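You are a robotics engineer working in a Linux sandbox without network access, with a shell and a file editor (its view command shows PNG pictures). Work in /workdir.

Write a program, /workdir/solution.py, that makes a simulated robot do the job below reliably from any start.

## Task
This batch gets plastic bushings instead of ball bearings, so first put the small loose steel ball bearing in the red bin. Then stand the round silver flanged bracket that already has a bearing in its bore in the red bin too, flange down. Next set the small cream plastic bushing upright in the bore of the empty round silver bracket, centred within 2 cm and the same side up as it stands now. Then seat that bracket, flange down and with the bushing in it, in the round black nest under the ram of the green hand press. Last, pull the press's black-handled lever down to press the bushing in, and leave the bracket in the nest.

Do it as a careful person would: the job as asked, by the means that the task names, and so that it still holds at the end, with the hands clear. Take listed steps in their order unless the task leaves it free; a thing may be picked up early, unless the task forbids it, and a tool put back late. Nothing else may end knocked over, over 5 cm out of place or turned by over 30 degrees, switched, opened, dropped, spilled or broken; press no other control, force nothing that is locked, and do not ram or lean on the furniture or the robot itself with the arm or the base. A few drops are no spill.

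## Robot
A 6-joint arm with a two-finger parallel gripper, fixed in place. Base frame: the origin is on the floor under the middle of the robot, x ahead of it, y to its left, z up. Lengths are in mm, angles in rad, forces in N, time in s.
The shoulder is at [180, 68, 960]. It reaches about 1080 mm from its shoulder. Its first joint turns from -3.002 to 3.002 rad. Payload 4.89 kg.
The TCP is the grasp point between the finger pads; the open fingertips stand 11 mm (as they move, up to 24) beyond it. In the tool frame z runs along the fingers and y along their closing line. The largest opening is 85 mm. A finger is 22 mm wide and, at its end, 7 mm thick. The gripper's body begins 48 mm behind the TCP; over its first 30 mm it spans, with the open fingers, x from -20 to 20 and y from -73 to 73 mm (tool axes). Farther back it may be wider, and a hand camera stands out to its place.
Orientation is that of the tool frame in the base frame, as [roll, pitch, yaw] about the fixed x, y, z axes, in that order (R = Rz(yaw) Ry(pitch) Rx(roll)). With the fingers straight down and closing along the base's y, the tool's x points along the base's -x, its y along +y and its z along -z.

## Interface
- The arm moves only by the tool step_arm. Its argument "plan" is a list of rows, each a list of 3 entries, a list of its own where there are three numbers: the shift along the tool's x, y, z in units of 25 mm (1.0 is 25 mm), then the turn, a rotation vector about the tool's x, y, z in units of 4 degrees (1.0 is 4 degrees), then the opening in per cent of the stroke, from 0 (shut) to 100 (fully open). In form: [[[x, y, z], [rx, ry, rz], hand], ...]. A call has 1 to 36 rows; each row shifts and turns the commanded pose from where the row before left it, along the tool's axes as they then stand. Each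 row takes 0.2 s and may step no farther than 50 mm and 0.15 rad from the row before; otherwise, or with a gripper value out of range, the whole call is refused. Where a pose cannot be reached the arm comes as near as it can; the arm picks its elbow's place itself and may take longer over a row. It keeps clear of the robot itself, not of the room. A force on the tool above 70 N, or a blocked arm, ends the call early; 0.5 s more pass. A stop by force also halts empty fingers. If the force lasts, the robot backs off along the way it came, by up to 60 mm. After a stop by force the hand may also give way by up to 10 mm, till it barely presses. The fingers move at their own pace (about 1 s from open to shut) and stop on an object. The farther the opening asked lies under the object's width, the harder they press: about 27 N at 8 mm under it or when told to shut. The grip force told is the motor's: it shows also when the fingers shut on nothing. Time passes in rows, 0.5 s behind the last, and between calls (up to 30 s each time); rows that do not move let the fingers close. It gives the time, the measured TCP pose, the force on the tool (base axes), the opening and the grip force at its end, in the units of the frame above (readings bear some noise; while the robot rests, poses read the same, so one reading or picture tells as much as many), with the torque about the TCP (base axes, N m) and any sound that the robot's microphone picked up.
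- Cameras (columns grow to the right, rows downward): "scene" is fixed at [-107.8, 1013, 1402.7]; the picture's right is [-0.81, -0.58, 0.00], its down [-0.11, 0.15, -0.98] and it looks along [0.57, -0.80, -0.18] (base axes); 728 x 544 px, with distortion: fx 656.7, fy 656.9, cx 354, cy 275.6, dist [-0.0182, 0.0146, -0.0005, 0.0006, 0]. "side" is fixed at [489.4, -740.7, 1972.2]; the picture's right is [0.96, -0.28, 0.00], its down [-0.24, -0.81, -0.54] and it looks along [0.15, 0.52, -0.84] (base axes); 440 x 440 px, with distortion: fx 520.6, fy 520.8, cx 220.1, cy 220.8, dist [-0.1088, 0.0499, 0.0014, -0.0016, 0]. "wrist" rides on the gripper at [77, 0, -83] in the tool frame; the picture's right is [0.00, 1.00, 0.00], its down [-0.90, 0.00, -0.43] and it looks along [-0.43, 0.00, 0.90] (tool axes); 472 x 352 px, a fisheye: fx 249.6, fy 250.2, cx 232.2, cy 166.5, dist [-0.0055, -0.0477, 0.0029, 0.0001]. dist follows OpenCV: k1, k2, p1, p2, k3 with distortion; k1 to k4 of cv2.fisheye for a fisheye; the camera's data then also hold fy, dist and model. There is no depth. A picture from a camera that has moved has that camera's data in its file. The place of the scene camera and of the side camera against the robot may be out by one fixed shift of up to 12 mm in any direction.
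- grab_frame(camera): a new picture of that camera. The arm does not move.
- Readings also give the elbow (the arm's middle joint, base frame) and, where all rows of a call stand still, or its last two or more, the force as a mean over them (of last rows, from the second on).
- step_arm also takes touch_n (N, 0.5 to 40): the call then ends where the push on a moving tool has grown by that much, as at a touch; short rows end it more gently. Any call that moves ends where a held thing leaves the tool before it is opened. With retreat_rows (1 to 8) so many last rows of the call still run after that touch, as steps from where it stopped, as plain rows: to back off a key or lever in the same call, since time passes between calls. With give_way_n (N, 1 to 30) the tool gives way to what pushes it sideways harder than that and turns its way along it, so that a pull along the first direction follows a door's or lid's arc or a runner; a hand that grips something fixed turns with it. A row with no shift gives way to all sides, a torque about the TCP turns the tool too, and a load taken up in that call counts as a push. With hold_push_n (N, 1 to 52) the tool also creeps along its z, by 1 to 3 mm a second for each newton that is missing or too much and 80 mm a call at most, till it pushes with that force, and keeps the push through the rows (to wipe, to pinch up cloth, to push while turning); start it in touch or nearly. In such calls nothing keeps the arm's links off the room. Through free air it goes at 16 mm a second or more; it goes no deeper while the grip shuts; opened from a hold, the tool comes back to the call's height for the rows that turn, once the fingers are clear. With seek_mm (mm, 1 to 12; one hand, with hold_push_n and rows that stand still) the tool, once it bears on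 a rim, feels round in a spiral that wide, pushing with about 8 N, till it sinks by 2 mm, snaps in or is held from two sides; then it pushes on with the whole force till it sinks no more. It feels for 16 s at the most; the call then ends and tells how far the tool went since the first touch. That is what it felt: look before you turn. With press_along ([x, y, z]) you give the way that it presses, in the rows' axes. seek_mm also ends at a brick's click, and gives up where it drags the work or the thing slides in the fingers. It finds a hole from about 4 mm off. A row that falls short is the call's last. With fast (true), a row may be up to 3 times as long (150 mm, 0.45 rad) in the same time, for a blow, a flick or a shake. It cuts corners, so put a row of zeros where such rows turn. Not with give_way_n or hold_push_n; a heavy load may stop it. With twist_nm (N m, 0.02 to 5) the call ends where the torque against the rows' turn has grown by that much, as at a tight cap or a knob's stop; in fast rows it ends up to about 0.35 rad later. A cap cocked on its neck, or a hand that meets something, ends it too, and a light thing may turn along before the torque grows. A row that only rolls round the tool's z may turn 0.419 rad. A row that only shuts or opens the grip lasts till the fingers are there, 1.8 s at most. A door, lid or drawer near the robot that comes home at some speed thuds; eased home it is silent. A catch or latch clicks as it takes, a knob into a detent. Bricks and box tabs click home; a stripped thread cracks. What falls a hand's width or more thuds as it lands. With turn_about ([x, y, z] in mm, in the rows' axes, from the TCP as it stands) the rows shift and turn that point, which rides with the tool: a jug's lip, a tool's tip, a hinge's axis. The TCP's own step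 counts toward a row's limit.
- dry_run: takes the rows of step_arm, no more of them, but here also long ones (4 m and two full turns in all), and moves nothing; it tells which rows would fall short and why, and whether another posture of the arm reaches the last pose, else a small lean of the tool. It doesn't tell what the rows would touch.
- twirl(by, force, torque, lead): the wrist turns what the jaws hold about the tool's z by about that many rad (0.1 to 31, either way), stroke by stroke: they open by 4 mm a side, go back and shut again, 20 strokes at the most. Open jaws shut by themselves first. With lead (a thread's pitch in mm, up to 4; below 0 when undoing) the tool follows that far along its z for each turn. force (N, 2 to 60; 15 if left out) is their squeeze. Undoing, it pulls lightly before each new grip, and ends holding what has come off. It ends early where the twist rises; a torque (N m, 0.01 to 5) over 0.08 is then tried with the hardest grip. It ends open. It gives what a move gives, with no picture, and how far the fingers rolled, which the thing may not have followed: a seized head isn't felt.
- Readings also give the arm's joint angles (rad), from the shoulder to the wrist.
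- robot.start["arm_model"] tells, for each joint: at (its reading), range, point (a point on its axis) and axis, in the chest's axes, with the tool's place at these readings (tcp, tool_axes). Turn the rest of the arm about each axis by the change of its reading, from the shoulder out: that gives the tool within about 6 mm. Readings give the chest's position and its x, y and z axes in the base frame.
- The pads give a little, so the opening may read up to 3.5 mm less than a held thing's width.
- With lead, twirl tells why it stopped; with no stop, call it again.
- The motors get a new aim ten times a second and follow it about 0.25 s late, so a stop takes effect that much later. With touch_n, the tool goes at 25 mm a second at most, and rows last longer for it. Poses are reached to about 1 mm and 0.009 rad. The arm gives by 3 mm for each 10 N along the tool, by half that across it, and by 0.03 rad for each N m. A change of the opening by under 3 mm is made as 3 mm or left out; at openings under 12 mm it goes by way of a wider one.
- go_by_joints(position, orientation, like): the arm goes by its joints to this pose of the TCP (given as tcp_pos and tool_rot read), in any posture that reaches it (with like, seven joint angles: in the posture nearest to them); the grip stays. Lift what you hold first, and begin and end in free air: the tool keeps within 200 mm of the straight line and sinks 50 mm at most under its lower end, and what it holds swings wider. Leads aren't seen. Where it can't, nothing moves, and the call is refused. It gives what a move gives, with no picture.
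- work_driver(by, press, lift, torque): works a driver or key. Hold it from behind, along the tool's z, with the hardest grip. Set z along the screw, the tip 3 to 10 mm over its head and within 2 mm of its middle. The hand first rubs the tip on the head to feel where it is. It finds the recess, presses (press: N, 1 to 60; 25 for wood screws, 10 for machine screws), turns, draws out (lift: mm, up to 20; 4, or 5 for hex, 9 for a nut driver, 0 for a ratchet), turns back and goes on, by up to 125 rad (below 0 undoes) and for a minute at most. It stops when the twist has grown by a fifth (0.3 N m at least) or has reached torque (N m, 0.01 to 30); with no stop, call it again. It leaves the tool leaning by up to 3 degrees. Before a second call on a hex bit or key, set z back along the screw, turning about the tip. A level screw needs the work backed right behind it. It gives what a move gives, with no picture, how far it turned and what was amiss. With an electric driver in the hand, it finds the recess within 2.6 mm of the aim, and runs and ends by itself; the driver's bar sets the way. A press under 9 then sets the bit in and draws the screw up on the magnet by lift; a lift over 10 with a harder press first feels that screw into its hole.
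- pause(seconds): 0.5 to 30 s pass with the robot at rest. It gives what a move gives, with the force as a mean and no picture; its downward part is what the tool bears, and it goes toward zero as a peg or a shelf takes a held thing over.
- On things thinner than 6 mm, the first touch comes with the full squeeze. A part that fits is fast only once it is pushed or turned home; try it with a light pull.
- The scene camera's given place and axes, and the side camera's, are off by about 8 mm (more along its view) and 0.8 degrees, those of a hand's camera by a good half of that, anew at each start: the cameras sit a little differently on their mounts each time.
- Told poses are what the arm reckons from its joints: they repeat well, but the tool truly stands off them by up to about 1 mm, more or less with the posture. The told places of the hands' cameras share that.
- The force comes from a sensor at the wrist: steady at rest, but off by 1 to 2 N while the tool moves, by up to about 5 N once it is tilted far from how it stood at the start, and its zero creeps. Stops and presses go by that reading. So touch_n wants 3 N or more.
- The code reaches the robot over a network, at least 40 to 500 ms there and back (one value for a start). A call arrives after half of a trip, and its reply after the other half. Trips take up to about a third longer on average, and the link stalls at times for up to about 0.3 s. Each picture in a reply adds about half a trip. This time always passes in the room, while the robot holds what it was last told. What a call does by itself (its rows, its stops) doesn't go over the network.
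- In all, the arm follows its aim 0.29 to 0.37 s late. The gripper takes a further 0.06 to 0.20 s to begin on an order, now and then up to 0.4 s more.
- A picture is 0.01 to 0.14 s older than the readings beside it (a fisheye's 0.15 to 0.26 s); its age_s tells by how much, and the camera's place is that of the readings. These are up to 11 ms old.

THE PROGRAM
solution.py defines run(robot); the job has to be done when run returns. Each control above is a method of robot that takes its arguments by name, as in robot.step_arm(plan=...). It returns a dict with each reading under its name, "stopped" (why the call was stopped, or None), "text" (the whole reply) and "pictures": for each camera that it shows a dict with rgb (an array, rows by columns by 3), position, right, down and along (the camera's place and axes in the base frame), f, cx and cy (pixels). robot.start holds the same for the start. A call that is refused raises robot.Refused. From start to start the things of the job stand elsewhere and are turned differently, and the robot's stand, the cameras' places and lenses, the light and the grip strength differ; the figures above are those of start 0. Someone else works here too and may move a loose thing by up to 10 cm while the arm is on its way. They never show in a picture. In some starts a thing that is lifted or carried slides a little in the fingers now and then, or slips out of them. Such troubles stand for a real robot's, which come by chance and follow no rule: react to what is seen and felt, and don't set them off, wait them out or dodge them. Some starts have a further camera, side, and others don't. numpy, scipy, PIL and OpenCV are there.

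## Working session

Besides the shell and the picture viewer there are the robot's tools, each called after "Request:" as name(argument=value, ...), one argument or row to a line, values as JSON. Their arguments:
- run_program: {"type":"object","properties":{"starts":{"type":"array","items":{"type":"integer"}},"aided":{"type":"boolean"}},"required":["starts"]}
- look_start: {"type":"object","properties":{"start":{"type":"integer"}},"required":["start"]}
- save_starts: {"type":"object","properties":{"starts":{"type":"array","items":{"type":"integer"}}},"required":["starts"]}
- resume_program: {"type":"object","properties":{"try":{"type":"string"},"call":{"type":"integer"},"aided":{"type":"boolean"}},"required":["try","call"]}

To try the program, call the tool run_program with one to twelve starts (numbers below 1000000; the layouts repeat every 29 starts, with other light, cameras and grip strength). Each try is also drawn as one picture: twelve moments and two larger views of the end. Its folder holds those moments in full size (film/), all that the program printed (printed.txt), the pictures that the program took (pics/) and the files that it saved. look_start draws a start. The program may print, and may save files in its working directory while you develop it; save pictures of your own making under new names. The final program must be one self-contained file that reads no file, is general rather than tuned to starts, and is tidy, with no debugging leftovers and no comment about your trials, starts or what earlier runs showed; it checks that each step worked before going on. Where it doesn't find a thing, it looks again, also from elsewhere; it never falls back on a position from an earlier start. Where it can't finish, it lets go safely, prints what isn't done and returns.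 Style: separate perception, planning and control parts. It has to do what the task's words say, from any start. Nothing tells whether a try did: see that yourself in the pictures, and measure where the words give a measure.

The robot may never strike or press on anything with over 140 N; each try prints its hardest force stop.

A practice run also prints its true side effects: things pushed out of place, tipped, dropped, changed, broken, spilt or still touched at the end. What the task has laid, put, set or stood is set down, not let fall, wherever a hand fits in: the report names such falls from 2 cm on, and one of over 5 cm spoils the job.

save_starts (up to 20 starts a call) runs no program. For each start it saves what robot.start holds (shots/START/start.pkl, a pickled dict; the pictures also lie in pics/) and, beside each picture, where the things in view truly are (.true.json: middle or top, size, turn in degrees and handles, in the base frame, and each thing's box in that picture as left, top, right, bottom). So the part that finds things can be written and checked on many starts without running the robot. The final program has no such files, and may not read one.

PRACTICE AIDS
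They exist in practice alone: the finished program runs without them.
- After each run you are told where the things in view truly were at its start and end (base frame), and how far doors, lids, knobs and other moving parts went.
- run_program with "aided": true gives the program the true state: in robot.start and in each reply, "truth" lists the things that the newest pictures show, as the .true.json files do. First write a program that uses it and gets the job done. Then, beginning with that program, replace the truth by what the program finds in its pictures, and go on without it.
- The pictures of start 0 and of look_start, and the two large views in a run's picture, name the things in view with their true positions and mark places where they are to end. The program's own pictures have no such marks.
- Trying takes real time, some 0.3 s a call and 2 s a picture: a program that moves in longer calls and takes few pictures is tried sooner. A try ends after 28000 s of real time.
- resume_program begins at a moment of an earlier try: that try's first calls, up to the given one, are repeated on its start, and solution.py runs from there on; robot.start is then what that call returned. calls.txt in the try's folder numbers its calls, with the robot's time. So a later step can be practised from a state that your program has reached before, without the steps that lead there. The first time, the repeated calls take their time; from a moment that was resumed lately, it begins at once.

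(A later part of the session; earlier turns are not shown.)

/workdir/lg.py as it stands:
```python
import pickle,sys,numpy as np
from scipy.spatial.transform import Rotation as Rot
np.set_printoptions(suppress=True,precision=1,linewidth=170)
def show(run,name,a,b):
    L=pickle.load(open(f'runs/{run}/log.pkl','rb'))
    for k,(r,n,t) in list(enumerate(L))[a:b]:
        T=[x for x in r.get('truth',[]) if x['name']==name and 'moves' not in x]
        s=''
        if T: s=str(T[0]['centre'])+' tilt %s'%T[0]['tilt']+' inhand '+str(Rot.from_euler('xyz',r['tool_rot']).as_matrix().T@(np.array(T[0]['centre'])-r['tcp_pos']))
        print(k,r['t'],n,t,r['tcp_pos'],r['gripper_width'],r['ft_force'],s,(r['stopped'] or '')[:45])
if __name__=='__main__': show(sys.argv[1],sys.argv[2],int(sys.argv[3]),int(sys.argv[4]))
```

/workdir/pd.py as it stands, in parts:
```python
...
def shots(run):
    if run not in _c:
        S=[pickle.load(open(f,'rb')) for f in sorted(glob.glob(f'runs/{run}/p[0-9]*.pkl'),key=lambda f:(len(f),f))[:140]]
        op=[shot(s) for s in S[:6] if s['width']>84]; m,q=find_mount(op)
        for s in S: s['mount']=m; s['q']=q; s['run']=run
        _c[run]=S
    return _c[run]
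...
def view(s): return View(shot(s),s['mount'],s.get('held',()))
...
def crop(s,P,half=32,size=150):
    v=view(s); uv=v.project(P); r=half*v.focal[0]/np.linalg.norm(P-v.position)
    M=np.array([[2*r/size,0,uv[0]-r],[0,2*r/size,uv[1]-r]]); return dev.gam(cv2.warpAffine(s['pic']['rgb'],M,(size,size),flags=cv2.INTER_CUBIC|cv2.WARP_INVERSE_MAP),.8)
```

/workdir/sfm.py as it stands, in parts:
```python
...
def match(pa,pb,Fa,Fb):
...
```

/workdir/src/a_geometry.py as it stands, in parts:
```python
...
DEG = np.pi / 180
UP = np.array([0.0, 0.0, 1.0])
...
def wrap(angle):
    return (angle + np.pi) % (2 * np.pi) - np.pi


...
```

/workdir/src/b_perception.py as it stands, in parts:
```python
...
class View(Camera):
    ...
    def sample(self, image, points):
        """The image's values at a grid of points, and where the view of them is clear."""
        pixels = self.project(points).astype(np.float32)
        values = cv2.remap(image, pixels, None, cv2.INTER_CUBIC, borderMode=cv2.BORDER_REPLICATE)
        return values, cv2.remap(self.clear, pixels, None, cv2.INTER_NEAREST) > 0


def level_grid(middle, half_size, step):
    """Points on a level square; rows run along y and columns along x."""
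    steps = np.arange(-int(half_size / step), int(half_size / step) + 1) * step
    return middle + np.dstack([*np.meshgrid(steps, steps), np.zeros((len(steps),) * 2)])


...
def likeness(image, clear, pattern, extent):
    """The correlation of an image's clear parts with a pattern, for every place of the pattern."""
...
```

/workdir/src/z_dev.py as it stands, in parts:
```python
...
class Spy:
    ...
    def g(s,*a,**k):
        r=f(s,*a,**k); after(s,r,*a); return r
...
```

Request:
run_program(
  starts=[3,12,6,16,17,25,26,27,28,15,5,1],
  aided=true,
)

```text
start 3: the program ran to its end; ended at 398 s after 171 calls; force stops 0; side effects: none; picture: runs/013_start3/film.png
truly, at the start (base frame, mm): ball bearing middle [679.0, -59.0, 754.0], turned -69.0 degrees; red reject bin middle [896.0, 113.0, 787.0], turned -55.0 degrees; loaded bearing bracket middle [858.0, -222.0, 758.0], turned 84.0 degrees; red reject bin top [896.0, 113.0, 753.0], turned -55.0 degrees; drive coupling middle [710.0, 198.0, 758.0], turned 76.0 degrees; bearing bracket middle [940.0, -205.0, 758.0], turned 111.0 degrees; line press nest top [740.0, -380.0, 800.0], turned -90.0 degrees; line press lever middle [799.0, -434.0, 1265.0], turned to -0.0 degrees (shut 0.0, open 100.0)
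truly, at the end (base frame, mm): ball bearing middle [865.0, 119.0, 758.0], turned -52.0 degrees; red reject bin middle [896.0, 113.0, 787.0], turned -55.0 degrees; loaded bearing bracket middle [919.0, 104.0, 762.0], turned 133.0 degrees; red reject bin top [896.0, 113.0, 753.0], turned -55.0 degrees; drive coupling middle [741.0, -381.0, 812.0], turned 23.0 degrees; bearing bracket middle [740.0, -380.0, 808.0], turned 89.0 degrees; line press nest top [740.0, -380.0, 800.0], turned -90.0 degrees; line press lever middle [799.0, -434.0, 1265.0], turned to -0.0 degrees (shut 0.0, open 100.0); line press ram middle [740.0, -380.0, 1025.0], slid to 0.0 (shut 0.0, open 40.0); voltage source power switch middle [936.0, -325.0, 1326.0], turned to -0.0 degrees (shut 0.0, open 50.0)
truly, parts that move: line press lever turns from 0 (shut) to 100 (open) degrees: -0 at the start, -0 to 91.8 on the way, -0 at the end; line press ram slides from 0 (shut) to 40 (open) mm: 0 at the start, 0 to 36.7 on the way, 0 at the end; voltage source power switch turns from 0 (shut) to 50 (open) degrees: -0 at the start, -0 to -0 on the way, -0 at the end; ball bearing slides from 0 (shut) to 6 (open) mm: 0 at the start, 0 to 0 on the way, 0 at the end; power meter power switch turns from 0 (shut) to 50 (open) degrees: -0 at the start, -0 to -0 on the way, -0 at the end; voltage source dial turns from 0 (shut) to 240 (open) degrees: 0 at the start, 0 to 0 on the way, 0 at the end
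Trying to put the ball bearing in the bin: the fingers have lost their hold.
The job is done.

start 12: the program ran to its end; ended at 397 s after 147 calls; force stops 0; side effects: none; picture: runs/013_start12/film.png
truly, at the start (base frame, mm): ball bearing middle [753.0, 86.0, 754.0], turned 30.0 degrees; red reject bin middle [921.0, -54.0, 787.0], turned 28.0 degrees; loaded bearing bracket middle [874.0, -246.0, 758.0], turned 66.0 degrees; red reject bin top [921.0, -54.0, 753.0], turned 28.0 degrees; drive coupling middle [762.0, 165.0, 758.0], turned -39.0 degrees; bearing bracket middle [758.0, -265.0, 758.0], turned -66.0 degrees; line press nest top [740.0, -380.0, 800.0], turned -90.0 degrees; line press lever middle [799.0, -434.0, 1265.0], turned to -0.0 degrees (shut 0.0, open 100.0)
truly, at the end (base frame, mm): ball bearing middle [891.0, -46.0, 758.0], turned 24.0 degrees; red reject bin middle [921.0, -54.0, 787.0], turned 28.0 degrees; loaded bearing bracket middle [947.0, -57.0, 762.0], turned 110.0 degrees; red reject bin top [921.0, -54.0, 753.0], turned 28.0 degrees; drive coupling middle [742.0, -381.0, 812.0], turned -49.0 degrees; bearing bracket middle [741.0, -380.0, 808.0], turned -32.0 degrees; line press nest top [740.0, -380.0, 800.0], turned -90.0 degrees; line press lever middle [799.0, -434.0, 1265.0], turned to -0.0 degrees (shut 0.0, open 100.0); line press ram middle [740.0, -380.0, 1025.0], slid to 0.0 (shut 0.0, open 40.0); voltage source power switch middle [936.0, -325.0, 1326.0], turned to -0.0 degrees (shut 0.0, open 50.0)
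truly, parts that move: line press lever turns from 0 (shut) to 100 (open) degrees: -0 at the start, -0 to 92.2 on the way, -0 at the end; line press ram slides from 0 (shut) to 40 (open) mm: 0 at the start, 0 to 36.9 on the way, 0 at the end; voltage source power switch turns from 0 (shut) to 50 (open) degrees: -0 at the start, -0 to -0 on the way, -0 at the end; ball bearing slides from 0 (shut) to 6 (open) mm: 0 at the start, 0 to 0 on the way, 0 at the end; voltage source dial turns from 0 (shut) to 240 (open) degrees: 0 at the start, 0 to 0 on the way, 0 at the end
The job is done.

start 6: the program ran to its end; ended at 381 s after 172 calls; force stops 0; side effects: none; picture: runs/013_start6/film.png
truly, at the start (base frame, mm): ball bearing middle [711.0, -199.0, 754.0], turned -40.0 degrees; red reject bin middle [925.0, -25.0, 787.0], turned -61.0 degrees; loaded bearing bracket middle [971.0, -320.0, 758.0], turned -173.0 degrees; red reject bin top [925.0, -25.0, 753.0], turned -61.0 degrees; drive coupling middle [780.0, -306.0, 758.0], turned -131.0 degrees; bearing bracket middle [770.0, -220.0, 758.0], turned 163.0 degrees; line press nest top [790.0, -430.0, 800.0], turned -90.0 degrees; line press lever middle [849.0, -484.0, 1265.0], turned to -0.0 degrees (shut 0.0, open 100.0)
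truly, at the end (base frame, mm): ball bearing middle [898.0, -14.0, 758.0], turned -19.0 degrees; red reject bin middle [925.0, -25.0, 787.0], turned -61.0 degrees; loaded bearing bracket middle [949.0, -37.0, 762.0], turned -85.0 degrees; red reject bin top [925.0, -25.0, 753.0], turned -61.0 degrees; drive coupling middle [789.0, -430.0, 812.0], turned -143.0 degrees; bearing bracket middle [790.0, -429.0, 808.0], turned 152.0 degrees; line press nest top [790.0, -430.0, 800.0], turned -90.0 degrees; line press lever middle [849.0, -484.0, 1265.0], turned to -0.0 degrees (shut 0.0, open 100.0); line press ram middle [790.0, -430.0, 1025.0], slid to 0.0 (shut 0.0, open 40.0); voltage source power switch middle [986.0, -375.0, 1326.0], turned to -0.0 degrees (shut 0.0, open 50.0)
truly, parts that move: line press lever turns from 0 (shut) to 100 (open) degrees: -0 at the start, -0 to 91.3 on the way, -0 at the end; line press ram slides from 0 (shut) to 40 (open) mm: 0 at the start, 0 to 36.5 on the way, 0 at the end; ball bearing slides from 0 (shut) to 6 (open) mm: 0 at the start, 0 to 0 on the way, 0 at the end; voltage source power switch turns from 0 (shut) to 50 (open) degrees: -0 at the start, -0 to -0 on the way, -0 at the end; power meter power switch turns from 0 (shut) to 50 (open) degrees: -0 at the start, -0 to -0 on the way, -0 at the end; voltage source dial turns from 0 (shut) to 240 (open) degrees: 0 at the start, 0 to 0 on the way, 0 at the end
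Trying to stand the loaded bracket in the bin: the fingers have lost their hold.
Trying to seat the bracket in the nest: the fingers have lost their hold.
The job is done.

start 16: the program ran to its end; ended at 381 s after 161 calls; force stops 0; side effects: none; picture: runs/013_start16/film.png
truly, at the start (base frame, mm): ball bearing middle [723.0, -123.0, 754.0], turned 124.0 degrees; red reject bin middle [917.0, -240.0, 787.0], turned -88.0 degrees; loaded bearing bracket middle [743.0, -537.0, 758.0], turned 25.0 degrees; red reject bin top [917.0, -240.0, 753.0], turned -88.0 degrees; drive coupling middle [717.0, 25.0, 758.0], turned -20.0 degrees; bearing bracket middle [792.0, -102.0, 758.0], turned 94.0 degrees; line press nest top [790.0, -430.0, 800.0], turned -90.0 degrees; line press lever middle [849.0, -484.0, 1265.0], turned to -0.0 degrees (shut 0.0, open 100.0)
truly, at the end (base frame, mm): ball bearing middle [897.0, -217.0, 758.0], turned 122.0 degrees; red reject bin middle [917.0, -240.0, 787.0], turned -88.0 degrees; loaded bearing bracket middle [944.0, -221.0, 762.0], turned -32.0 degrees; red reject bin top [917.0, -240.0, 753.0], turned -88.0 degrees; drive coupling middle [791.0, -430.0, 812.0], turned -60.0 degrees; bearing bracket middle [790.0, -430.0, 808.0], turned 70.0 degrees; line press nest top [790.0, -430.0, 800.0], turned -90.0 degrees; line press lever middle [849.0, -484.0, 1265.0], turned to -0.0 degrees (shut 0.0, open 100.0); line press ram middle [790.0, -430.0, 1025.0], slid to 0.0 (shut 0.0, open 40.0); voltage source power switch middle [986.0, -375.0, 1326.0], turned to -0.0 degrees (shut 0.0, open 50.0)
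truly, parts that move: line press lever turns from 0 (shut) to 100 (open) degrees: -0 at the start, -0 to 91.7 on the way, -0 at the end; line press ram slides from 0 (shut) to 40 (open) mm: 0 at the start, 0 to 36.7 on the way, 0 at the end; ball bearing slides from 0 (shut) to 6 (open) mm: 0 at the start, 0 to 0 on the way, 0 at the end; voltage source power switch turns from 0 (shut) to 50 (open) degrees: -0 at the start, -0 to -0 on the way, -0 at the end; voltage source dial turns from 0 (shut) to 240 (open) degrees: 0 at the start, 0 to 0 on the way, 0 at the end
Trying to set the bushing in the empty bracket: the bushing is not where it was.
The job is done.

start 17: the program ran to its end; ended at 356 s after 147 calls; force stops 0; side effects: none; picture: runs/013_start17/film.png
truly, at the start (base frame, mm): ball bearing middle [730.0, -282.0, 754.0], turned 31.0 degrees; red reject bin middle [944.0, -80.0, 787.0], turned -85.0 degrees; loaded bearing bracket middle [849.0, -266.0, 758.0], turned -47.0 degrees; red reject bin top [944.0, -80.0, 753.0], turned -85.0 degrees; drive coupling middle [842.0, 239.0, 758.0], turned -57.0 degrees; bearing bracket middle [702.0, -80.0, 758.0], turned 115.0 degrees; line press nest top [740.0, -380.0, 800.0], turned -90.0 degrees; line press lever middle [799.0, -434.0, 1265.0], turned to -0.0 degrees (shut 0.0, open 100.0)
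truly, at the end (base frame, mm): red reject bin middle [944.0, -80.0, 787.0], turned -85.0 degrees; loaded bearing bracket middle [960.0, -98.0, 762.0], turned -16.0 degrees; red reject bin top [944.0, -80.0, 753.0], turned -85.0 degrees; drive coupling middle [741.0, -381.0, 812.0], turned -101.0 degrees; bearing bracket middle [740.0, -381.0, 808.0], turned 97.0 degrees; line press nest top [740.0, -380.0, 800.0], turned -90.0 degrees; line press lever middle [799.0, -434.0, 1265.0], turned to -0.0 degrees (shut 0.0, open 100.0); line press ram middle [740.0, -380.0, 1025.0], slid to 0.0 (shut 0.0, open 40.0)
truly, parts that move: line press lever turns from 0 (shut) to 100 (open) degrees: -0 at the start, -0 to 91.9 on the way, -0 at the end; line press ram slides from 0 (shut) to 40 (open) mm: 0 at the start, 0 to 36.8 on the way, 0 at the end; ball bearing slides from 0 (shut) to 6 (open) mm: 0 at the start, 0 to 0 on the way, 0 at the end; power meter power switch turns from 0 (shut) to 50 (open) degrees: -0 at the start, -0 to -0 on the way, -0 at the end; voltage source dial turns from 0 (shut) to 240 (open) degrees: 0 at the start, 0 to 0 on the way, 0 at the end
The job is done.

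start 25: the program ran to its end; ended at 359 s after 163 calls; force stops 0; side effects: none; picture: runs/013_start25/film.png
truly, at the start (base frame, mm): ball bearing middle [784.0, -283.0, 754.0], turned -100.0 degrees; red reject bin middle [950.0, -98.0, 787.0], turned -76.0 degrees; loaded bearing bracket middle [934.0, -266.0, 758.0], turned 60.0 degrees; red reject bin top [950.0, -98.0, 753.0], turned -76.0 degrees; drive coupling middle [660.0, -134.0, 758.0], turned 176.0 degrees; bearing bracket middle [767.0, -20.0, 758.0], turned 106.0 degrees; line press nest top [740.0, -380.0, 800.0], turned -90.0 degrees; line press lever middle [799.0, -434.0, 1265.0], turned to -0.0 degrees (shut 0.0, open 100.0)
truly, at the end (base frame, mm): ball bearing middle [923.0, -80.0, 758.0], turned -3.0 degrees; red reject bin middle [950.0, -98.0, 787.0], turned -76.0 degrees; loaded bearing bracket middle [970.0, -116.0, 762.0], turned 106.0 degrees; red reject bin top [950.0, -98.0, 753.0], turned -76.0 degrees; drive coupling middle [740.0, -381.0, 812.0], turned 151.0 degrees; bearing bracket middle [740.0, -380.0, 808.0], turned 74.0 degrees; line press nest top [740.0, -380.0, 800.0], turned -90.0 degrees; line press lever middle [799.0, -434.0, 1265.0], turned to -0.0 degrees (shut 0.0, open 100.0); line press ram middle [740.0, -380.0, 1025.0], slid to 0.0 (shut 0.0, open 40.0)
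truly, parts that move: line press lever turns from 0 (shut) to 100 (open) degrees: -0 at the start, -0 to 91.8 on the way, -0 at the end; line press ram slides from 0 (shut) to 40 (open) mm: 0 at the start, 0 to 36.7 on the way, 0 at the end; voltage source power switch turns from 0 (shut) to 50 (open) degrees: -0 at the start, -0 to -0 on the way, -0 at the end; ball bearing slides from 0 (shut) to 6 (open) mm: 0 at the start, 0 to 0 on the way, 0 at the end; power meter power switch turns from 0 (shut) to 50 (open) degrees: -0 at the start, -0 to -0 on the way, -0 at the end; voltage source dial turns from 0 (shut) to 240 (open) degrees: 0 at the start, 0 to 0 on the way, 0 at the end
Trying to put the ball bearing in the bin: the fingers have lost their hold.
The job is done.

start 26: the program ran to its end; ended at 300 s after 142 calls; force stops 0; side effects: none; picture: runs/013_start26/film.png
truly, at the start (base frame, mm): ball bearing middle [686.0, -5.0, 754.0], turned 4.0 degrees; red reject bin middle [942.0, -25.0, 787.0], turned -80.0 degrees; loaded bearing bracket middle [784.0, -124.0, 758.0], turned -177.0 degrees; red reject bin top [942.0, -25.0, 753.0], turned -80.0 degrees; drive coupling middle [776.0, 45.0, 758.0], turned 43.0 degrees; bearing bracket middle [675.0, 72.0, 758.0], turned -62.0 degrees; line press nest top [740.0, -380.0, 800.0], turned -90.0 degrees; line press lever middle [799.0, -434.0, 1265.0], turned to -0.0 degrees (shut 0.0, open 100.0)
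truly, at the end (base frame, mm): ball bearing middle [921.0, -5.0, 758.0], turned 6.0 degrees; red reject bin middle [942.0, -25.0, 787.0], turned -80.0 degrees; loaded bearing bracket middle [959.0, -42.0, 762.0], turned -162.0 degrees; red reject bin top [942.0, -25.0, 753.0], turned -80.0 degrees; drive coupling middle [737.0, -380.0, 812.0], turned 2.0 degrees; bearing bracket middle [739.0, -380.0, 808.0], turned -119.0 degrees; line press nest top [740.0, -380.0, 800.0], turned -90.0 degrees; line press lever middle [799.0, -434.0, 1265.0], turned to -0.0 degrees (shut 0.0, open 100.0); line press ram middle [740.0, -380.0, 1025.0], slid to 0.0 (shut 0.0, open 40.0)
truly, parts that move: line press lever turns from 0 (shut) to 100 (open) degrees: -0 at the start, -0 to 91.9 on the way, -0 at the end; line press ram slides from 0 (shut) to 40 (open) mm: 0 at the start, 0 to 36.8 on the way, 0 at the end; ball bearing slides from 0 (shut) to 6 (open) mm: 0 at the start, 0 to 0 on the way, 0 at the end; power meter power switch turns from 0 (shut) to 50 (open) degrees: -0 at the start, -0 to -0 on the way, -0 at the end; voltage source dial turns from 0 (shut) to 240 (open) degrees: 0 at the start, 0 to 0 on the way, 0 at the end
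The job is done.

start 27: the program ran to its end; ended at 312 s after 145 calls; force stops 0; side effects: none; picture: runs/013_start27/film.png
truly, at the start (base frame, mm): ball bearing middle [903.0, 6.0, 754.0], turned -133.0 degrees; red reject bin middle [972.0, -229.0, 787.0], turned -1.0 degrees; loaded bearing bracket middle [958.0, -60.0, 758.0], turned -50.0 degrees; red reject bin top [972.0, -229.0, 753.0], turned -1.0 degrees; drive coupling middle [766.0, 97.0, 758.0], turned -86.0 degrees; bearing bracket middle [743.0, 32.0, 758.0], turned 14.0 degrees; line press nest top [790.0, -380.0, 800.0], turned -90.0 degrees; line press lever middle [849.0, -434.0, 1265.0], turned to -0.0 degrees (shut 0.0, open 100.0)
truly, at the end (base frame, mm): ball bearing middle [997.0, -250.0, 758.0], turned -150.0 degrees; red reject bin middle [972.0, -229.0, 787.0], turned -1.0 degrees; loaded bearing bracket middle [951.0, -228.0, 762.0], turned -62.0 degrees; red reject bin top [972.0, -229.0, 753.0], turned -1.0 degrees; drive coupling middle [792.0, -381.0, 812.0], turned -120.0 degrees; bearing bracket middle [791.0, -382.0, 808.0], turned -17.0 degrees; line press nest top [790.0, -380.0, 800.0], turned -90.0 degrees; line press lever middle [849.0, -434.0, 1265.0], turned to -0.0 degrees (shut 0.0, open 100.0); line press ram middle [790.0, -380.0, 1025.0], slid to 0.0 (shut 0.0, open 40.0); voltage source power switch middle [986.0, -325.0, 1326.0], turned to -0.0 degrees (shut 0.0, open 50.0)
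truly, parts that move: line press lever turns from 0 (shut) to 100 (open) degrees: -0 at the start, -0 to 92.2 on the way, -0 at the end; line press ram slides from 0 (shut) to 40 (open) mm: 0 at the start, 0 to 36.9 on the way, 0 at the end; ball bearing slides from 0 (shut) to 6 (open) mm: 0 at the start, 0 to 0 on the way, 0 at the end; voltage source power switch turns from 0 (shut) to 50 (open) degrees: -0 at the start, -0 to -0 on the way, -0 at the end; power meter power switch turns from 0 (shut) to 50 (open) degrees: -0 at the start, -0 to -0 on the way, -0 at the end; voltage source dial turns from 0 (shut) to 240 (open) degrees: 0 at the start, 0 to 0 on the way, 0 at the end
The job is done.

start 28: the program ran to its end; ended at 367 s after 156 calls; force stops 0; side effects: none; picture: runs/013_start28/film.png
truly, at the start (base frame, mm): ball bearing middle [839.0, -126.0, 754.0], turned 94.0 degrees; red reject bin middle [979.0, -35.0, 787.0], turned 164.0 degrees; loaded bearing bracket middle [826.0, -251.0, 758.0], turned -30.0 degrees; red reject bin top [979.0, -35.0, 753.0], turned 164.0 degrees; drive coupling middle [791.0, 61.0, 758.0], turned 168.0 degrees; bearing bracket middle [822.0, -29.0, 758.0], turned 12.0 degrees; line press nest top [790.0, -380.0, 800.0], turned -90.0 degrees; line press lever middle [849.0, -434.0, 1265.0], turned to -0.0 degrees (shut 0.0, open 100.0)
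truly, at the end (base frame, mm): ball bearing middle [953.0, -51.0, 758.0], turned 102.0 degrees; red reject bin middle [979.0, -35.0, 787.0], turned 164.0 degrees; loaded bearing bracket middle [1002.0, -29.0, 762.0], turned -18.0 degrees; red reject bin top [979.0, -35.0, 753.0], turned 164.0 degrees; drive coupling middle [790.0, -380.0, 812.0], turned 127.0 degrees; bearing bracket middle [790.0, -380.0, 808.0], turned -18.0 degrees; line press nest top [790.0, -380.0, 800.0], turned -90.0 degrees; line press lever middle [849.0, -434.0, 1265.0], turned to -0.0 degrees (shut 0.0, open 100.0); line press ram middle [790.0, -380.0, 1025.0], slid to 0.0 (shut 0.0, open 40.0); voltage source power switch middle [986.0, -325.0, 1326.0], turned to -0.0 degrees (shut 0.0, open 50.0)
truly, parts that move: line press lever turns from 0 (shut) to 100 (open) degrees: -0 at the start, -0 to 92.8 on the way, -0 at the end; line press ram slides from 0 (shut) to 40 (open) mm: 0 at the start, 0 to 37.1 on the way, 0 at the end; ball bearing slides from 0 (shut) to 6 (open) mm: 0 at the start, 0 to 0 on the way, 0 at the end; voltage source power switch turns from 0 (shut) to 50 (open) degrees: -0 at the start, -0 to -0 on the way, -0 at the end; voltage source dial turns from 0 (shut) to 240 (open) degrees: 0 at the start, 0 to 0 on the way, 0 at the end
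The job is done.

start 15: the program ran to its end; ended at 428 s after 172 calls; force stops 0; side effects: none; picture: runs/013_start15/film.png
truly, at the start (base frame, mm): ball bearing middle [187.0, 876.0, 754.0], turned 178.0 degrees; red reject bin middle [51.0, 731.0, 787.0], turned -95.0 degrees; loaded bearing bracket middle [170.0, 518.0, 758.0], turned 102.0 degrees; red reject bin top [51.0, 731.0, 753.0], turned -95.0 degrees; drive coupling middle [196.0, 603.0, 758.0], turned -47.0 degrees; bearing bracket middle [256.0, 631.0, 758.0], turned -53.0 degrees; line press nest top [382.0, 792.0, 800.0], turned 45.0 degrees; line press lever middle [378.0, 872.0, 1265.0], turned to -0.0 degrees (shut 0.0, open 100.0)
truly, at the end (base frame, mm): ball bearing middle [73.0, 754.0, 758.0], turned -167.0 degrees; red reject bin middle [51.0, 731.0, 787.0], turned -95.0 degrees; loaded bearing bracket middle [34.0, 714.0, 762.0], turned 123.0 degrees; red reject bin top [51.0, 731.0, 753.0], turned -95.0 degrees; drive coupling middle [381.0, 792.0, 812.0], turned -28.0 degrees; bearing bracket middle [382.0, 791.0, 808.0], turned -36.0 degrees; line press nest top [382.0, 792.0, 800.0], turned 45.0 degrees; line press lever middle [378.0, 872.0, 1265.0], turned to -0.0 degrees (shut 0.0, open 100.0); line press ram middle [382.0, 792.0, 1025.0], slid to 0.0 (shut 0.0, open 40.0)
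truly, parts that move: line press lever turns from 0 (shut) to 100 (open) degrees: -0 at the start, -0 to 90.7 on the way, -0 at the end; line press ram slides from 0 (shut) to 40 (open) mm: 0 at the start, 0 to 36.3 on the way, 0 at the end; voltage source power switch turns from 0 (shut) to 50 (open) degrees: -0 at the start, -0 to -0 on the way, -0 at the end; ball bearing slides from 0 (shut) to 6 (open) mm: 0 at the start, 0 to 0 on the way, 0 at the end; power meter power switch turns from 0 (shut) to 50 (open) degrees: -0 at the start, -0 to -0 on the way, -0 at the end; voltage source dial turns from 0 (shut) to 240 (open) degrees: 0 at the start, 0 to 0 on the way, 0 at the end
Trying to stand the loaded bracket in the bin: the fingers have lost their hold.
Trying to set the bushing in the empty bracket: the bushing is not where it was.
The job is done.

start 5: the program ran to its end; ended at 384 s after 159 calls; force stops 0; side effects: none; picture: runs/013_start5/film.png
truly, at the start (base frame, mm): ball bearing middle [784.0, -266.0, 754.0], turned -118.0 degrees; red reject bin middle [938.0, -165.0, 787.0], turned -12.0 degrees; loaded bearing bracket middle [726.0, -226.0, 758.0], turned 107.0 degrees; red reject bin top [938.0, -165.0, 753.0], turned -12.0 degrees; drive coupling middle [757.0, 152.0, 758.0], turned -39.0 degrees; bearing bracket middle [941.0, -31.0, 758.0], turned 24.0 degrees; line press nest top [790.0, -380.0, 800.0], turned -90.0 degrees; line press lever middle [849.0, -434.0, 1265.0], turned to -0.0 degrees (shut 0.0, open 100.0)
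truly, at the end (base frame, mm): ball bearing middle [918.0, -138.0, 758.0], turned -110.0 degrees; red reject bin middle [938.0, -165.0, 787.0], turned -12.0 degrees; loaded bearing bracket middle [955.0, -182.0, 762.0], turned 119.0 degrees; red reject bin top [938.0, -165.0, 753.0], turned -12.0 degrees; drive coupling middle [791.0, -379.0, 812.0], turned -44.0 degrees; bearing bracket middle [790.0, -378.0, 808.0], turned 27.0 degrees; line press nest top [790.0, -380.0, 800.0], turned -90.0 degrees; line press lever middle [849.0, -434.0, 1265.0], turned to -0.0 degrees (shut 0.0, open 100.0); line press ram middle [790.0, -380.0, 1025.0], slid to 0.0 (shut 0.0, open 40.0); voltage source power switch middle [986.0, -325.0, 1326.0], turned to -0.0 degrees (shut 0.0, open 50.0)
truly, parts that move: line press lever turns from 0 (shut) to 100 (open) degrees: -0 at the start, -0 to 92 on the way, -0 at the end; line press ram slides from 0 (shut) to 40 (open) mm: 0 at the start, 0 to 36.8 on the way, 0 at the end; ball bearing slides from 0 (shut) to 6 (open) mm: 0 at the start, 0 to 0 on the way, 0 at the end; voltage source power switch turns from 0 (shut) to 50 (open) degrees: -0 at the start, -0 to -0 on the way, -0 at the end; power meter power switch turns from 0 (shut) to 50 (open) degrees: -0 at the start, -0 to -0 on the way, -0 at the end; voltage source dial turns from 0 (shut) to 240 (open) degrees: 0 at the start, 0 to 0 on the way, 0 at the end
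Trying to stand the loaded bracket in the bin: the fingers have lost their hold.
The job is done.

start 1: the program ran to its end; ended at 414 s after 187 calls; force stops 0; side effects: none; picture: runs/013_start1/film.png
truly, at the start (base frame, mm): ball bearing middle [749.0, 3.0, 754.0], turned 89.0 degrees; red reject bin middle [913.0, -70.0, 787.0], turned 154.0 degrees; loaded bearing bracket middle [878.0, -246.0, 758.0], turned 164.0 degrees; red reject bin top [913.0, -70.0, 753.0], turned 154.0 degrees; drive coupling middle [972.0, 140.0, 758.0], turned 111.0 degrees; bearing bracket middle [823.0, 104.0, 758.0], turned 57.0 degrees; line press nest top [790.0, -380.0, 800.0], turned -90.0 degrees; line press lever middle [849.0, -434.0, 1265.0], turned to -0.0 degrees (shut 0.0, open 100.0)
truly, at the end (base frame, mm): ball bearing middle [927.0, -98.0, 758.0], turned 75.0 degrees; red reject bin middle [913.0, -70.0, 787.0], turned 154.0 degrees; loaded bearing bracket middle [903.0, -49.0, 762.0], turned -122.0 degrees; red reject bin top [913.0, -70.0, 753.0], turned 154.0 degrees; drive coupling middle [790.0, -380.0, 812.0], turned 73.0 degrees; bearing bracket middle [790.0, -380.0, 808.0], turned 17.0 degrees; line press nest top [790.0, -380.0, 800.0], turned -90.0 degrees; line press lever middle [849.0, -434.0, 1265.0], turned to -0.0 degrees (shut 0.0, open 100.0); line press ram middle [790.0, -380.0, 1025.0], slid to 0.0 (shut 0.0, open 40.0)
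truly, parts that move: line press lever turns from 0 (shut) to 100 (open) degrees: -0 at the start, -0 to 91.8 on the way, -0 at the end; line press ram slides from 0 (shut) to 40 (open) mm: 0 at the start, 0 to 36.7 on the way, 0 at the end; ball bearing slides from 0 (shut) to 6 (open) mm: 0 at the start, 0 to 0 on the way, 0 at the end; power meter power switch turns from 0 (shut) to 50 (open) degrees: -0 at the start, -0 to -0 on the way, -0 at the end; voltage source dial turns from 0 (shut) to 240 (open) degrees: 0 at the start, 0 to 0 on the way, 0 at the end
Trying to put the ball bearing in the bin: the fingers missed the ball bearing.
Trying to stand the loaded bracket in the bin: the fingers have lost their hold.
Trying to stand the loaded bracket in the bin: the fingers have lost their hold.
The job is done.
```

```bash
cd /workdir; python slips.py '013*'; grep -B2 -A5 "missed" runs/013_start1/notes.txt | cut -c1-150; python lg.py 013_start1 "ball bearing" 27 36 | cut -c1-170; for s in 16 15; do grep -B1 -A3 "not where" runs/013_start$s/notes.txt | cut -c1-130; done; cat > stats.py <<'E'
import glob,re,sys,numpy as np,collections
np.set_printoptions(suppress=True,precision=2,linewidth=170)
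S=collections.defaultdict(list)
for f in sorted(glob.glob(f'runs/{sys.argv[1]}/notes.txt')):
    for l in open(f):
        m=re.match(r'\d+ p\d+ sight (20|12) (.*)',l)
        if m:
            r=eval(m[2])
            if r and r[0][2] and len(r[0][2])==2 and np.hypot(*r[0][2])<8: S[m[1],r[0][0]].append((r[0][1],np.hypot(*r[0][2]),*r[0][3]))
for k in sorted(S): a=np.array(S[k]); print(k,len(a),'score',np.percentile(a[:,0],[0,10,50]),'err',np.percentile(a[:,1],[50,90,100]),'ev',np.percentile(a[:,2],[0,50,100]),np.percentile(a[:,3],[0,50,100]))
E
python stats.py '01[23]*'
```

```text
013_start1 151
  61 loaded bearing bracket t+1.9..5.3 z+14..24 d=[-18.8  -7.5  29.5] w=0.0 tilt=0 z=758.0
  74 loaded bearing bracket t+2.0..4.1 z+14..101 d=[ -0.6   3.  100.6] w=0.0 tilt=0 z=758.0
013_start12 118
  36 ball bearing t+8.7..14.4 z+102..17 d=[-0.3 -0.3  2.6] w=20.7 tilt=0 z=768.0
  52 loaded bearing bracket t+2.4..10.5 z+14..101 d=[-1.4  0.5  3.5] w=28.9 tilt=2 z=855.0
013_start15 137
  50 loaded bearing bracket t+2.2..5.0 z+13..101 d=[-33.1  -3.9 101.3] w=0.0 tilt=0 z=758.0
013_start16 128
013_start17 118
013_start25 132
  33 ball bearing t+1.9..6.6 z+14..100 d=[39.5 -2.7 95.2] w=0.0 tilt=0 z=754.0
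013_start26 114
  50 loaded bearing bracket t+1.9..6.5 z+14..102 d=[ 1.5 -0.2  2.3] w=28.5 tilt=2 z=857.0
013_start27 117
013_start28 127
013_start3 138
  36 ball bearing t+2.1..5.4 z+14..103 d=[ 21.3 -16.1 103.3] w=0.0 tilt=0 z=754.0
013_start5 128
  52 loaded bearing bracket t+2.1..3.9 z+14..73 d=[ 9.7  1.  72.6] w=0.0 tilt=0 z=758.0
013_start6 139
  50 loaded bearing bracket t+2.0..3.9 z+13..46 d=[ -5.4 -12.9  52.1] w=0.0 tilt=0 z=758.0
  105 bearing bracket t+0.0..2.0 z+0..13 d=[ 9.3 -0.3  9.5] w=0.0 tilt=0 z=758.0
24 p11 sight 20 [('bal', 0.61, [0.4, -1.5], [2.4000000953674316, 0.0])]
28 p12 sight 12 [('bal', 0.68, [0.5, -0.8], [2.700000047683716, 0.0])]
32 TROUBLE the fingers missed the ball bearing
34 p13 sight 20 []
34 p13 sight 115 [('bal', 0.46, [2.0, -1.0], '')]
36 p14 sight 20 [('bal', 0.7, [0.9, -0.7], [2.799999952316284, 0.0])]
36 p14 sight 115 [('bal', 0.71, [1.0, -0.6], ''), ('emp', 0.67, [0.5, -1.1], '')]
39 p15 sight 12 [('bal', 0.69, [0.2, -0.8], [2.799999952316284, 0.0])]
27 84.6 2 None [749.8, 1.1, 811.2] 34.4 [-0.3, 0.3, -0.5] [749.0, 3.0, 754.0] tilt 0 inhand [-0.9  1.7 57.2] 
28 86.6 4 None [749.4, 2.0, 810.3] 34.4 [0.5, -0.4, -0.3] [806.0, 50.0, 754.0] tilt 0 inhand [-72.4 -15.9  56.4] 
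29 89.4 10 7.0 [749.5, 2.3, 776.0] 34.4 [-0.3, 0.0, 0.2] [806.0, 50.0, 754.0] tilt 0 inhand [-72.2 -16.   22.1] 
30 90.9 1 None [749.6, 2.3, 776.0] 0.0 [-0.1, 0.4, -0.1] [806.0, 50.0, 754.0] tilt 0 inhand [-72.1 -15.9  22.1] 
31 92.5 1 None [749.5, 2.3, 776.0] 34.0 [-0.3, 0.0, 0.3] [806.0, 50.0, 754.0] tilt 0 inhand [-72.2 -16.   22.1] 
32 95.9 13 None [773.4, 2.7, 865.7] 34.0 [-0.2, 0.3, -0.5] [806.0, 50.0, 754.0] tilt 0 inhand [-32.1  47.9 111.6] 
33 97.0 2 None [773.4, 2.7, 865.7] 34.0 [-0.5, -0.2, -0.5] [806.0, 50.0, 754.0] tilt 0 inhand [-32.1  47.9 111.6] 
34 100.8 6 None [866.7, 48.9, 871.9] 34.0 [-0.5, 0.1, -0.4] [806.0, 50.0, 754.0] tilt 0 inhand [ 60.9   1.1 117.8] 
35 102.0 2 None [866.7, 48.8, 871.9] 34.0 [-0.3, 0.2, -0.3] [806.0, 50.0, 754.0] tilt 0 inhand [ 60.9   1.2 117.8] 
69 p22 sight 12 []
69 TROUBLE the bushing is not where it was
71 p23 sight 20 [('emp', 0.64, [0.8, -0.0], [-1.7, -1.0])]
73 p24 sight 20 []
73 p24 sight 115 [('bus', 0.45, [1.0, 1.0], '')]
79 p24 sight 12 []
79 TROUBLE the bushing is not where it was
81 p25 sight 20 [('emp', 0.59, [-0.5, -0.1], [-1.4, -1.1])]
83 p26 sight 20 []
83 p26 sight 115 [('emp', 0.63, [-0.7, 0.2], ''), ('bus', 0.56, [-0.6, 0.0], '')]
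('12', 'bal') 27 score [0.4  0.59 0.67] err [0.81 1.4  2.26] ev [1.6 2.7 3. ] [0. 0. 0.]
('12', 'bra') 23 score [0.44 0.48 0.5 ] err [0.92 1.45 2.04] ev [-2.9 -2.5 -2. ] [0.4 1.6 2.5]
('12', 'bus') 23 score [0.42 0.49 0.56] err [0.76 1.29 1.7 ] ev [0.1 0.3 0.5] [1.7 2.3 2.7]
('12', 'emp') 23 score [0.52 0.55 0.58] err [0.81 1.44 1.7 ] ev [-2.3 -1.1 -0.2] [-3.2 -1.4 -0.1]
('12', 'loa') 29 score [0.44 0.49 0.62] err [1.13 1.67 2.21] ev [1.7 2.3 3.1] [-9.8 -7.1 -2.9]
('20', 'bal') 76 score [0.41 0.48 0.62] err [1.04 1.73 2.56] ev [1.6 2.5 3. ] [0. 0. 0.]
('20', 'bra') 89 score [0.31 0.34 0.53] err [1.   1.95 3.34] ev [-3.1 -2.1 -0.9] [0.7 2.2 3.1]
('20', 'bus') 52 score [0.54 0.57 0.66] err [0.96 1.7  2.  ] ev [0.  0.3 0.6] [2.1 2.6 2.9]
('20', 'emp') 58 score [0.44 0.56 0.66] err [0.97 1.42 1.79] ev [-2.2  -1.45 -0.8 ] [-2.3  -1.35 -0.4 ]
('20', 'loa') 76 score [0.39 0.45 0.62] err [1.   1.89 2.42] ev [0.9 1.8 3.3] [-7.4  -5.05 -1.9 ]
```

```bash
cd /workdir; cp -r src src_bak3; cat > tp.py <<'E'
DISCS={'bush':((10,-8,-2,1.0),(8.5,-2,8,0.75)),'brac':((24,-2,2,1.0),(14.5,2,14,1.0),(10,14,17,1.0))}
LEANS={'bush':90*DEG,'brac':126*DEG}
def shape_points(discs,lean,bearing):
    axes=Rotation.from_euler('ZY',[bearing,lean]).as_matrix()
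    angles=np.arange(36)*10*DEG; ring=np.column_stack([np.cos(angles),np.sin(angles),np.zeros(36)])
    points=np.array([np.vstack([ring*r+h*UP for h in (lo,hi)]) for r,lo,hi,_ in discs])@axes.T
    return points-points[...,2].min()*UP, axes[:,2]
def pattern_of(discs,lean,bearing,eye,step,level):
    points,axis=shape_points(discs,lean,bearing)
    flat=(eye+(points-eye)*((level-eye[2])/(points[...,2:]-eye[2])))[...,:2]
    half=int(1.7*discs[0][0]/step); fine=3
    im=np.zeros(((2*half+1)*fine,)*2,np.float32)
    order=range(len(discs))[::1 if eye@axis>0 else -1]
    for i in order:
        cv2.fillConvexPoly(im,cv2.convexHull(np.round((flat[i]/step+half+.5)*fine-.5).astype(np.int32)),discs[i][3])
    return cv2.resize(im,(2*half+1,)*2,interpolation=cv2.INTER_AREA)
def lie_scores(view,k,middle,reach,nb=24,wc=2.5,dbg=None):
    discs=DISCS[k]; level=0.85*discs[0][0]
    step=max(0.6*np.linalg.norm(middle-view.position)/view.focal[0],discs[0][0]/20,reach/110)
    grid=level_grid(middle+level*UP,reach+2*discs[0][0],step)
    light,clear=view.sample(view.light,grid); green=view.sample(view.greenness,grid)[0]
    def off(im):
        return im-np.median(im[clear])
    if k=='bush': image=off(light)
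    else: image=np.minimum(np.hypot(wc*off(green),0.3*off(light)),9)
    out=[]
    for lean,bearing in [(0,0),(np.pi,0)]+[(LEANS[k],b) for b in np.arange(nb)*2*np.pi/nb]:
        p=pattern_of(discs,lean,bearing,view.position-middle,step,level).astype(float)
        ext=cv2.dilate((p>0).astype(np.uint8),cv2.getStructuringElement(cv2.MORPH_ELLIPSE,(2*int(.4*discs[0][0]/step)+1,)*2)).astype(float)
        s=likeness(image.astype(float),clear,p,ext)*(np.linalg.norm((grid-middle)[...,:2],axis=2)<=reach)
        at=np.unravel_index(np.argmax(s),s.shape); out.append((s[at],lean,bearing,grid[at],p))
    if dbg is not None: dbg.append((image,max(out,key=lambda o:o[0])[4]))
    return out
E
cat > t_top.py <<'E'
from pd import *
exec(open('tp.py').read())
ims=[]
for run,k,name in (('012_start12','bush','drive coupling'),('012_start3','brac','loaded bearing bracket')):
    S=shots(run); n=0
    for j,s in enumerate(S):
        t=s['truth'].get(name)
        if not t or t['tilt']<80 or name not in s['now'] or t['centre'][2]>780: continue
        P=np.array([*t['centre'][:2],750. if k=='bush' else 754.]); d=np.array(s['pic']['position'])-P; dist=np.linalg.norm(d); slope=np.arccos(d[2]/dist)/DEG
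        if dist>300 or slope>45: continue
        dbg=[]; t0=time.time(); o=lie_scores(view(s),k,P,20,dbg=dbg); b=max(o[2:],key=lambda x:x[0]); opp=max(x[0] for x in o[2:] if abs(wrap(x[2]-b[2]))>1.2)
        print(run,j,round(dist),round(slope),'up %.2f down %.2f lie %.2f other %.2f'%(o[0][0],o[1][0],b[0],opp),round(b[2]/DEG),b[3][:2]-P[:2],'%.1fs'%(time.time()-t0))
        if n<5:
            n+=1; g=lambda a:cv2.cvtColor(cv2.resize(cv2.normalize(a,None,0,255,cv2.NORM_MINMAX).astype(np.uint8),(150,150)),cv2.COLOR_GRAY2RGB)
            ims+=[crop(s,P+12*UP,40),g(dbg[0][0]),g(dbg[0][1])]
dev.grid(ims,6,'v/a.png')
E
python t_top.py
```

```text
012_start12 23 216 31 up 0.68 down 0.72 lie 0.81 other 0.73 135 [1.58 1.58] 0.2s
012_start12 24 213 30 up 0.66 down 0.72 lie 0.81 other 0.73 135 [1.04 1.56] 0.3s
012_start12 25 204 14 up 0.75 down 0.80 lie 0.85 other 0.79 135 [1.  0.5] 0.3s
012_start12 26 166 27 up 0.79 down 0.88 lie 0.84 other 0.76 120 [ 0.5 -0.5] 0.3s
012_start3 25 220 26 up 0.57 down 0.57 lie 0.57 other 0.56 105 [3.6 0. ] 0.2s
012_start3 27 204 1 up 0.28 down 0.22 lie 0.35 other 0.34 75 [  0.  -13.2] 0.2s
012_start3 33 204 15 up 0.31 down 0.24 lie 0.38 other 0.35 270 [ 2.4 -6. ] 0.2s
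012_start3 37 268 22 up 0.07 down 0.15 lie 0.19 other 0.16 75 [-6.  -9.6] 0.2s
012_start3 58 276 15 up 0.28 down 0.42 lie 0.46 other 0.40 315 [19.2  4.8] 0.2s
012_start3 59 249 23 up nan down nan lie nan other nan 0 [-67.2 -67.2] 0.2s
012_start3 65 205 3 up 0.27 down 0.25 lie 0.33 other 0.31 105 [  3.6 -14.4] 0.2s
012_start3 69 269 22 up 0.04 down 0.10 lie 0.19 other 0.15 165 [ 10.8 -16.8] 0.2s
012_start3 77 205 5 up 0.21 down 0.19 lie 0.31 other 0.29 285 [ -6.  -10.8] 0.2s
012_start3 89 188 45 up 0.35 down 0.43 lie 0.50 other 0.48 60 [0.  2.4] 0.2s
012_start3 90 197 31 up 0.63 down 0.61 lie 0.62 other 0.62 150 [-1.2  0. ] 0.2s
012_start3 91 230 33 up 0.01 down 0.00 lie 0.02 other 0.01 255 [14.4 -9.6] 0.2s
012_start3 92 222 30 up 0.27 down 0.23 lie 0.37 other 0.30 315 [13.2 10.8] 0.2s
012_start3 93 266 20 up 0.01 down 0.20 lie 0.29 other 0.26 60 [19.2  4.8] 0.2s
numpy/_core/fromnumeric.py:3860: RuntimeWarning: Mean of empty slice.
  return _methods._mean(a, axis=axis, dtype=dtype,
numpy/_core/_methods.py:144: RuntimeWarning: invalid value encountered in divide
  ret = ret.dtype.type(ret / rcount)
```

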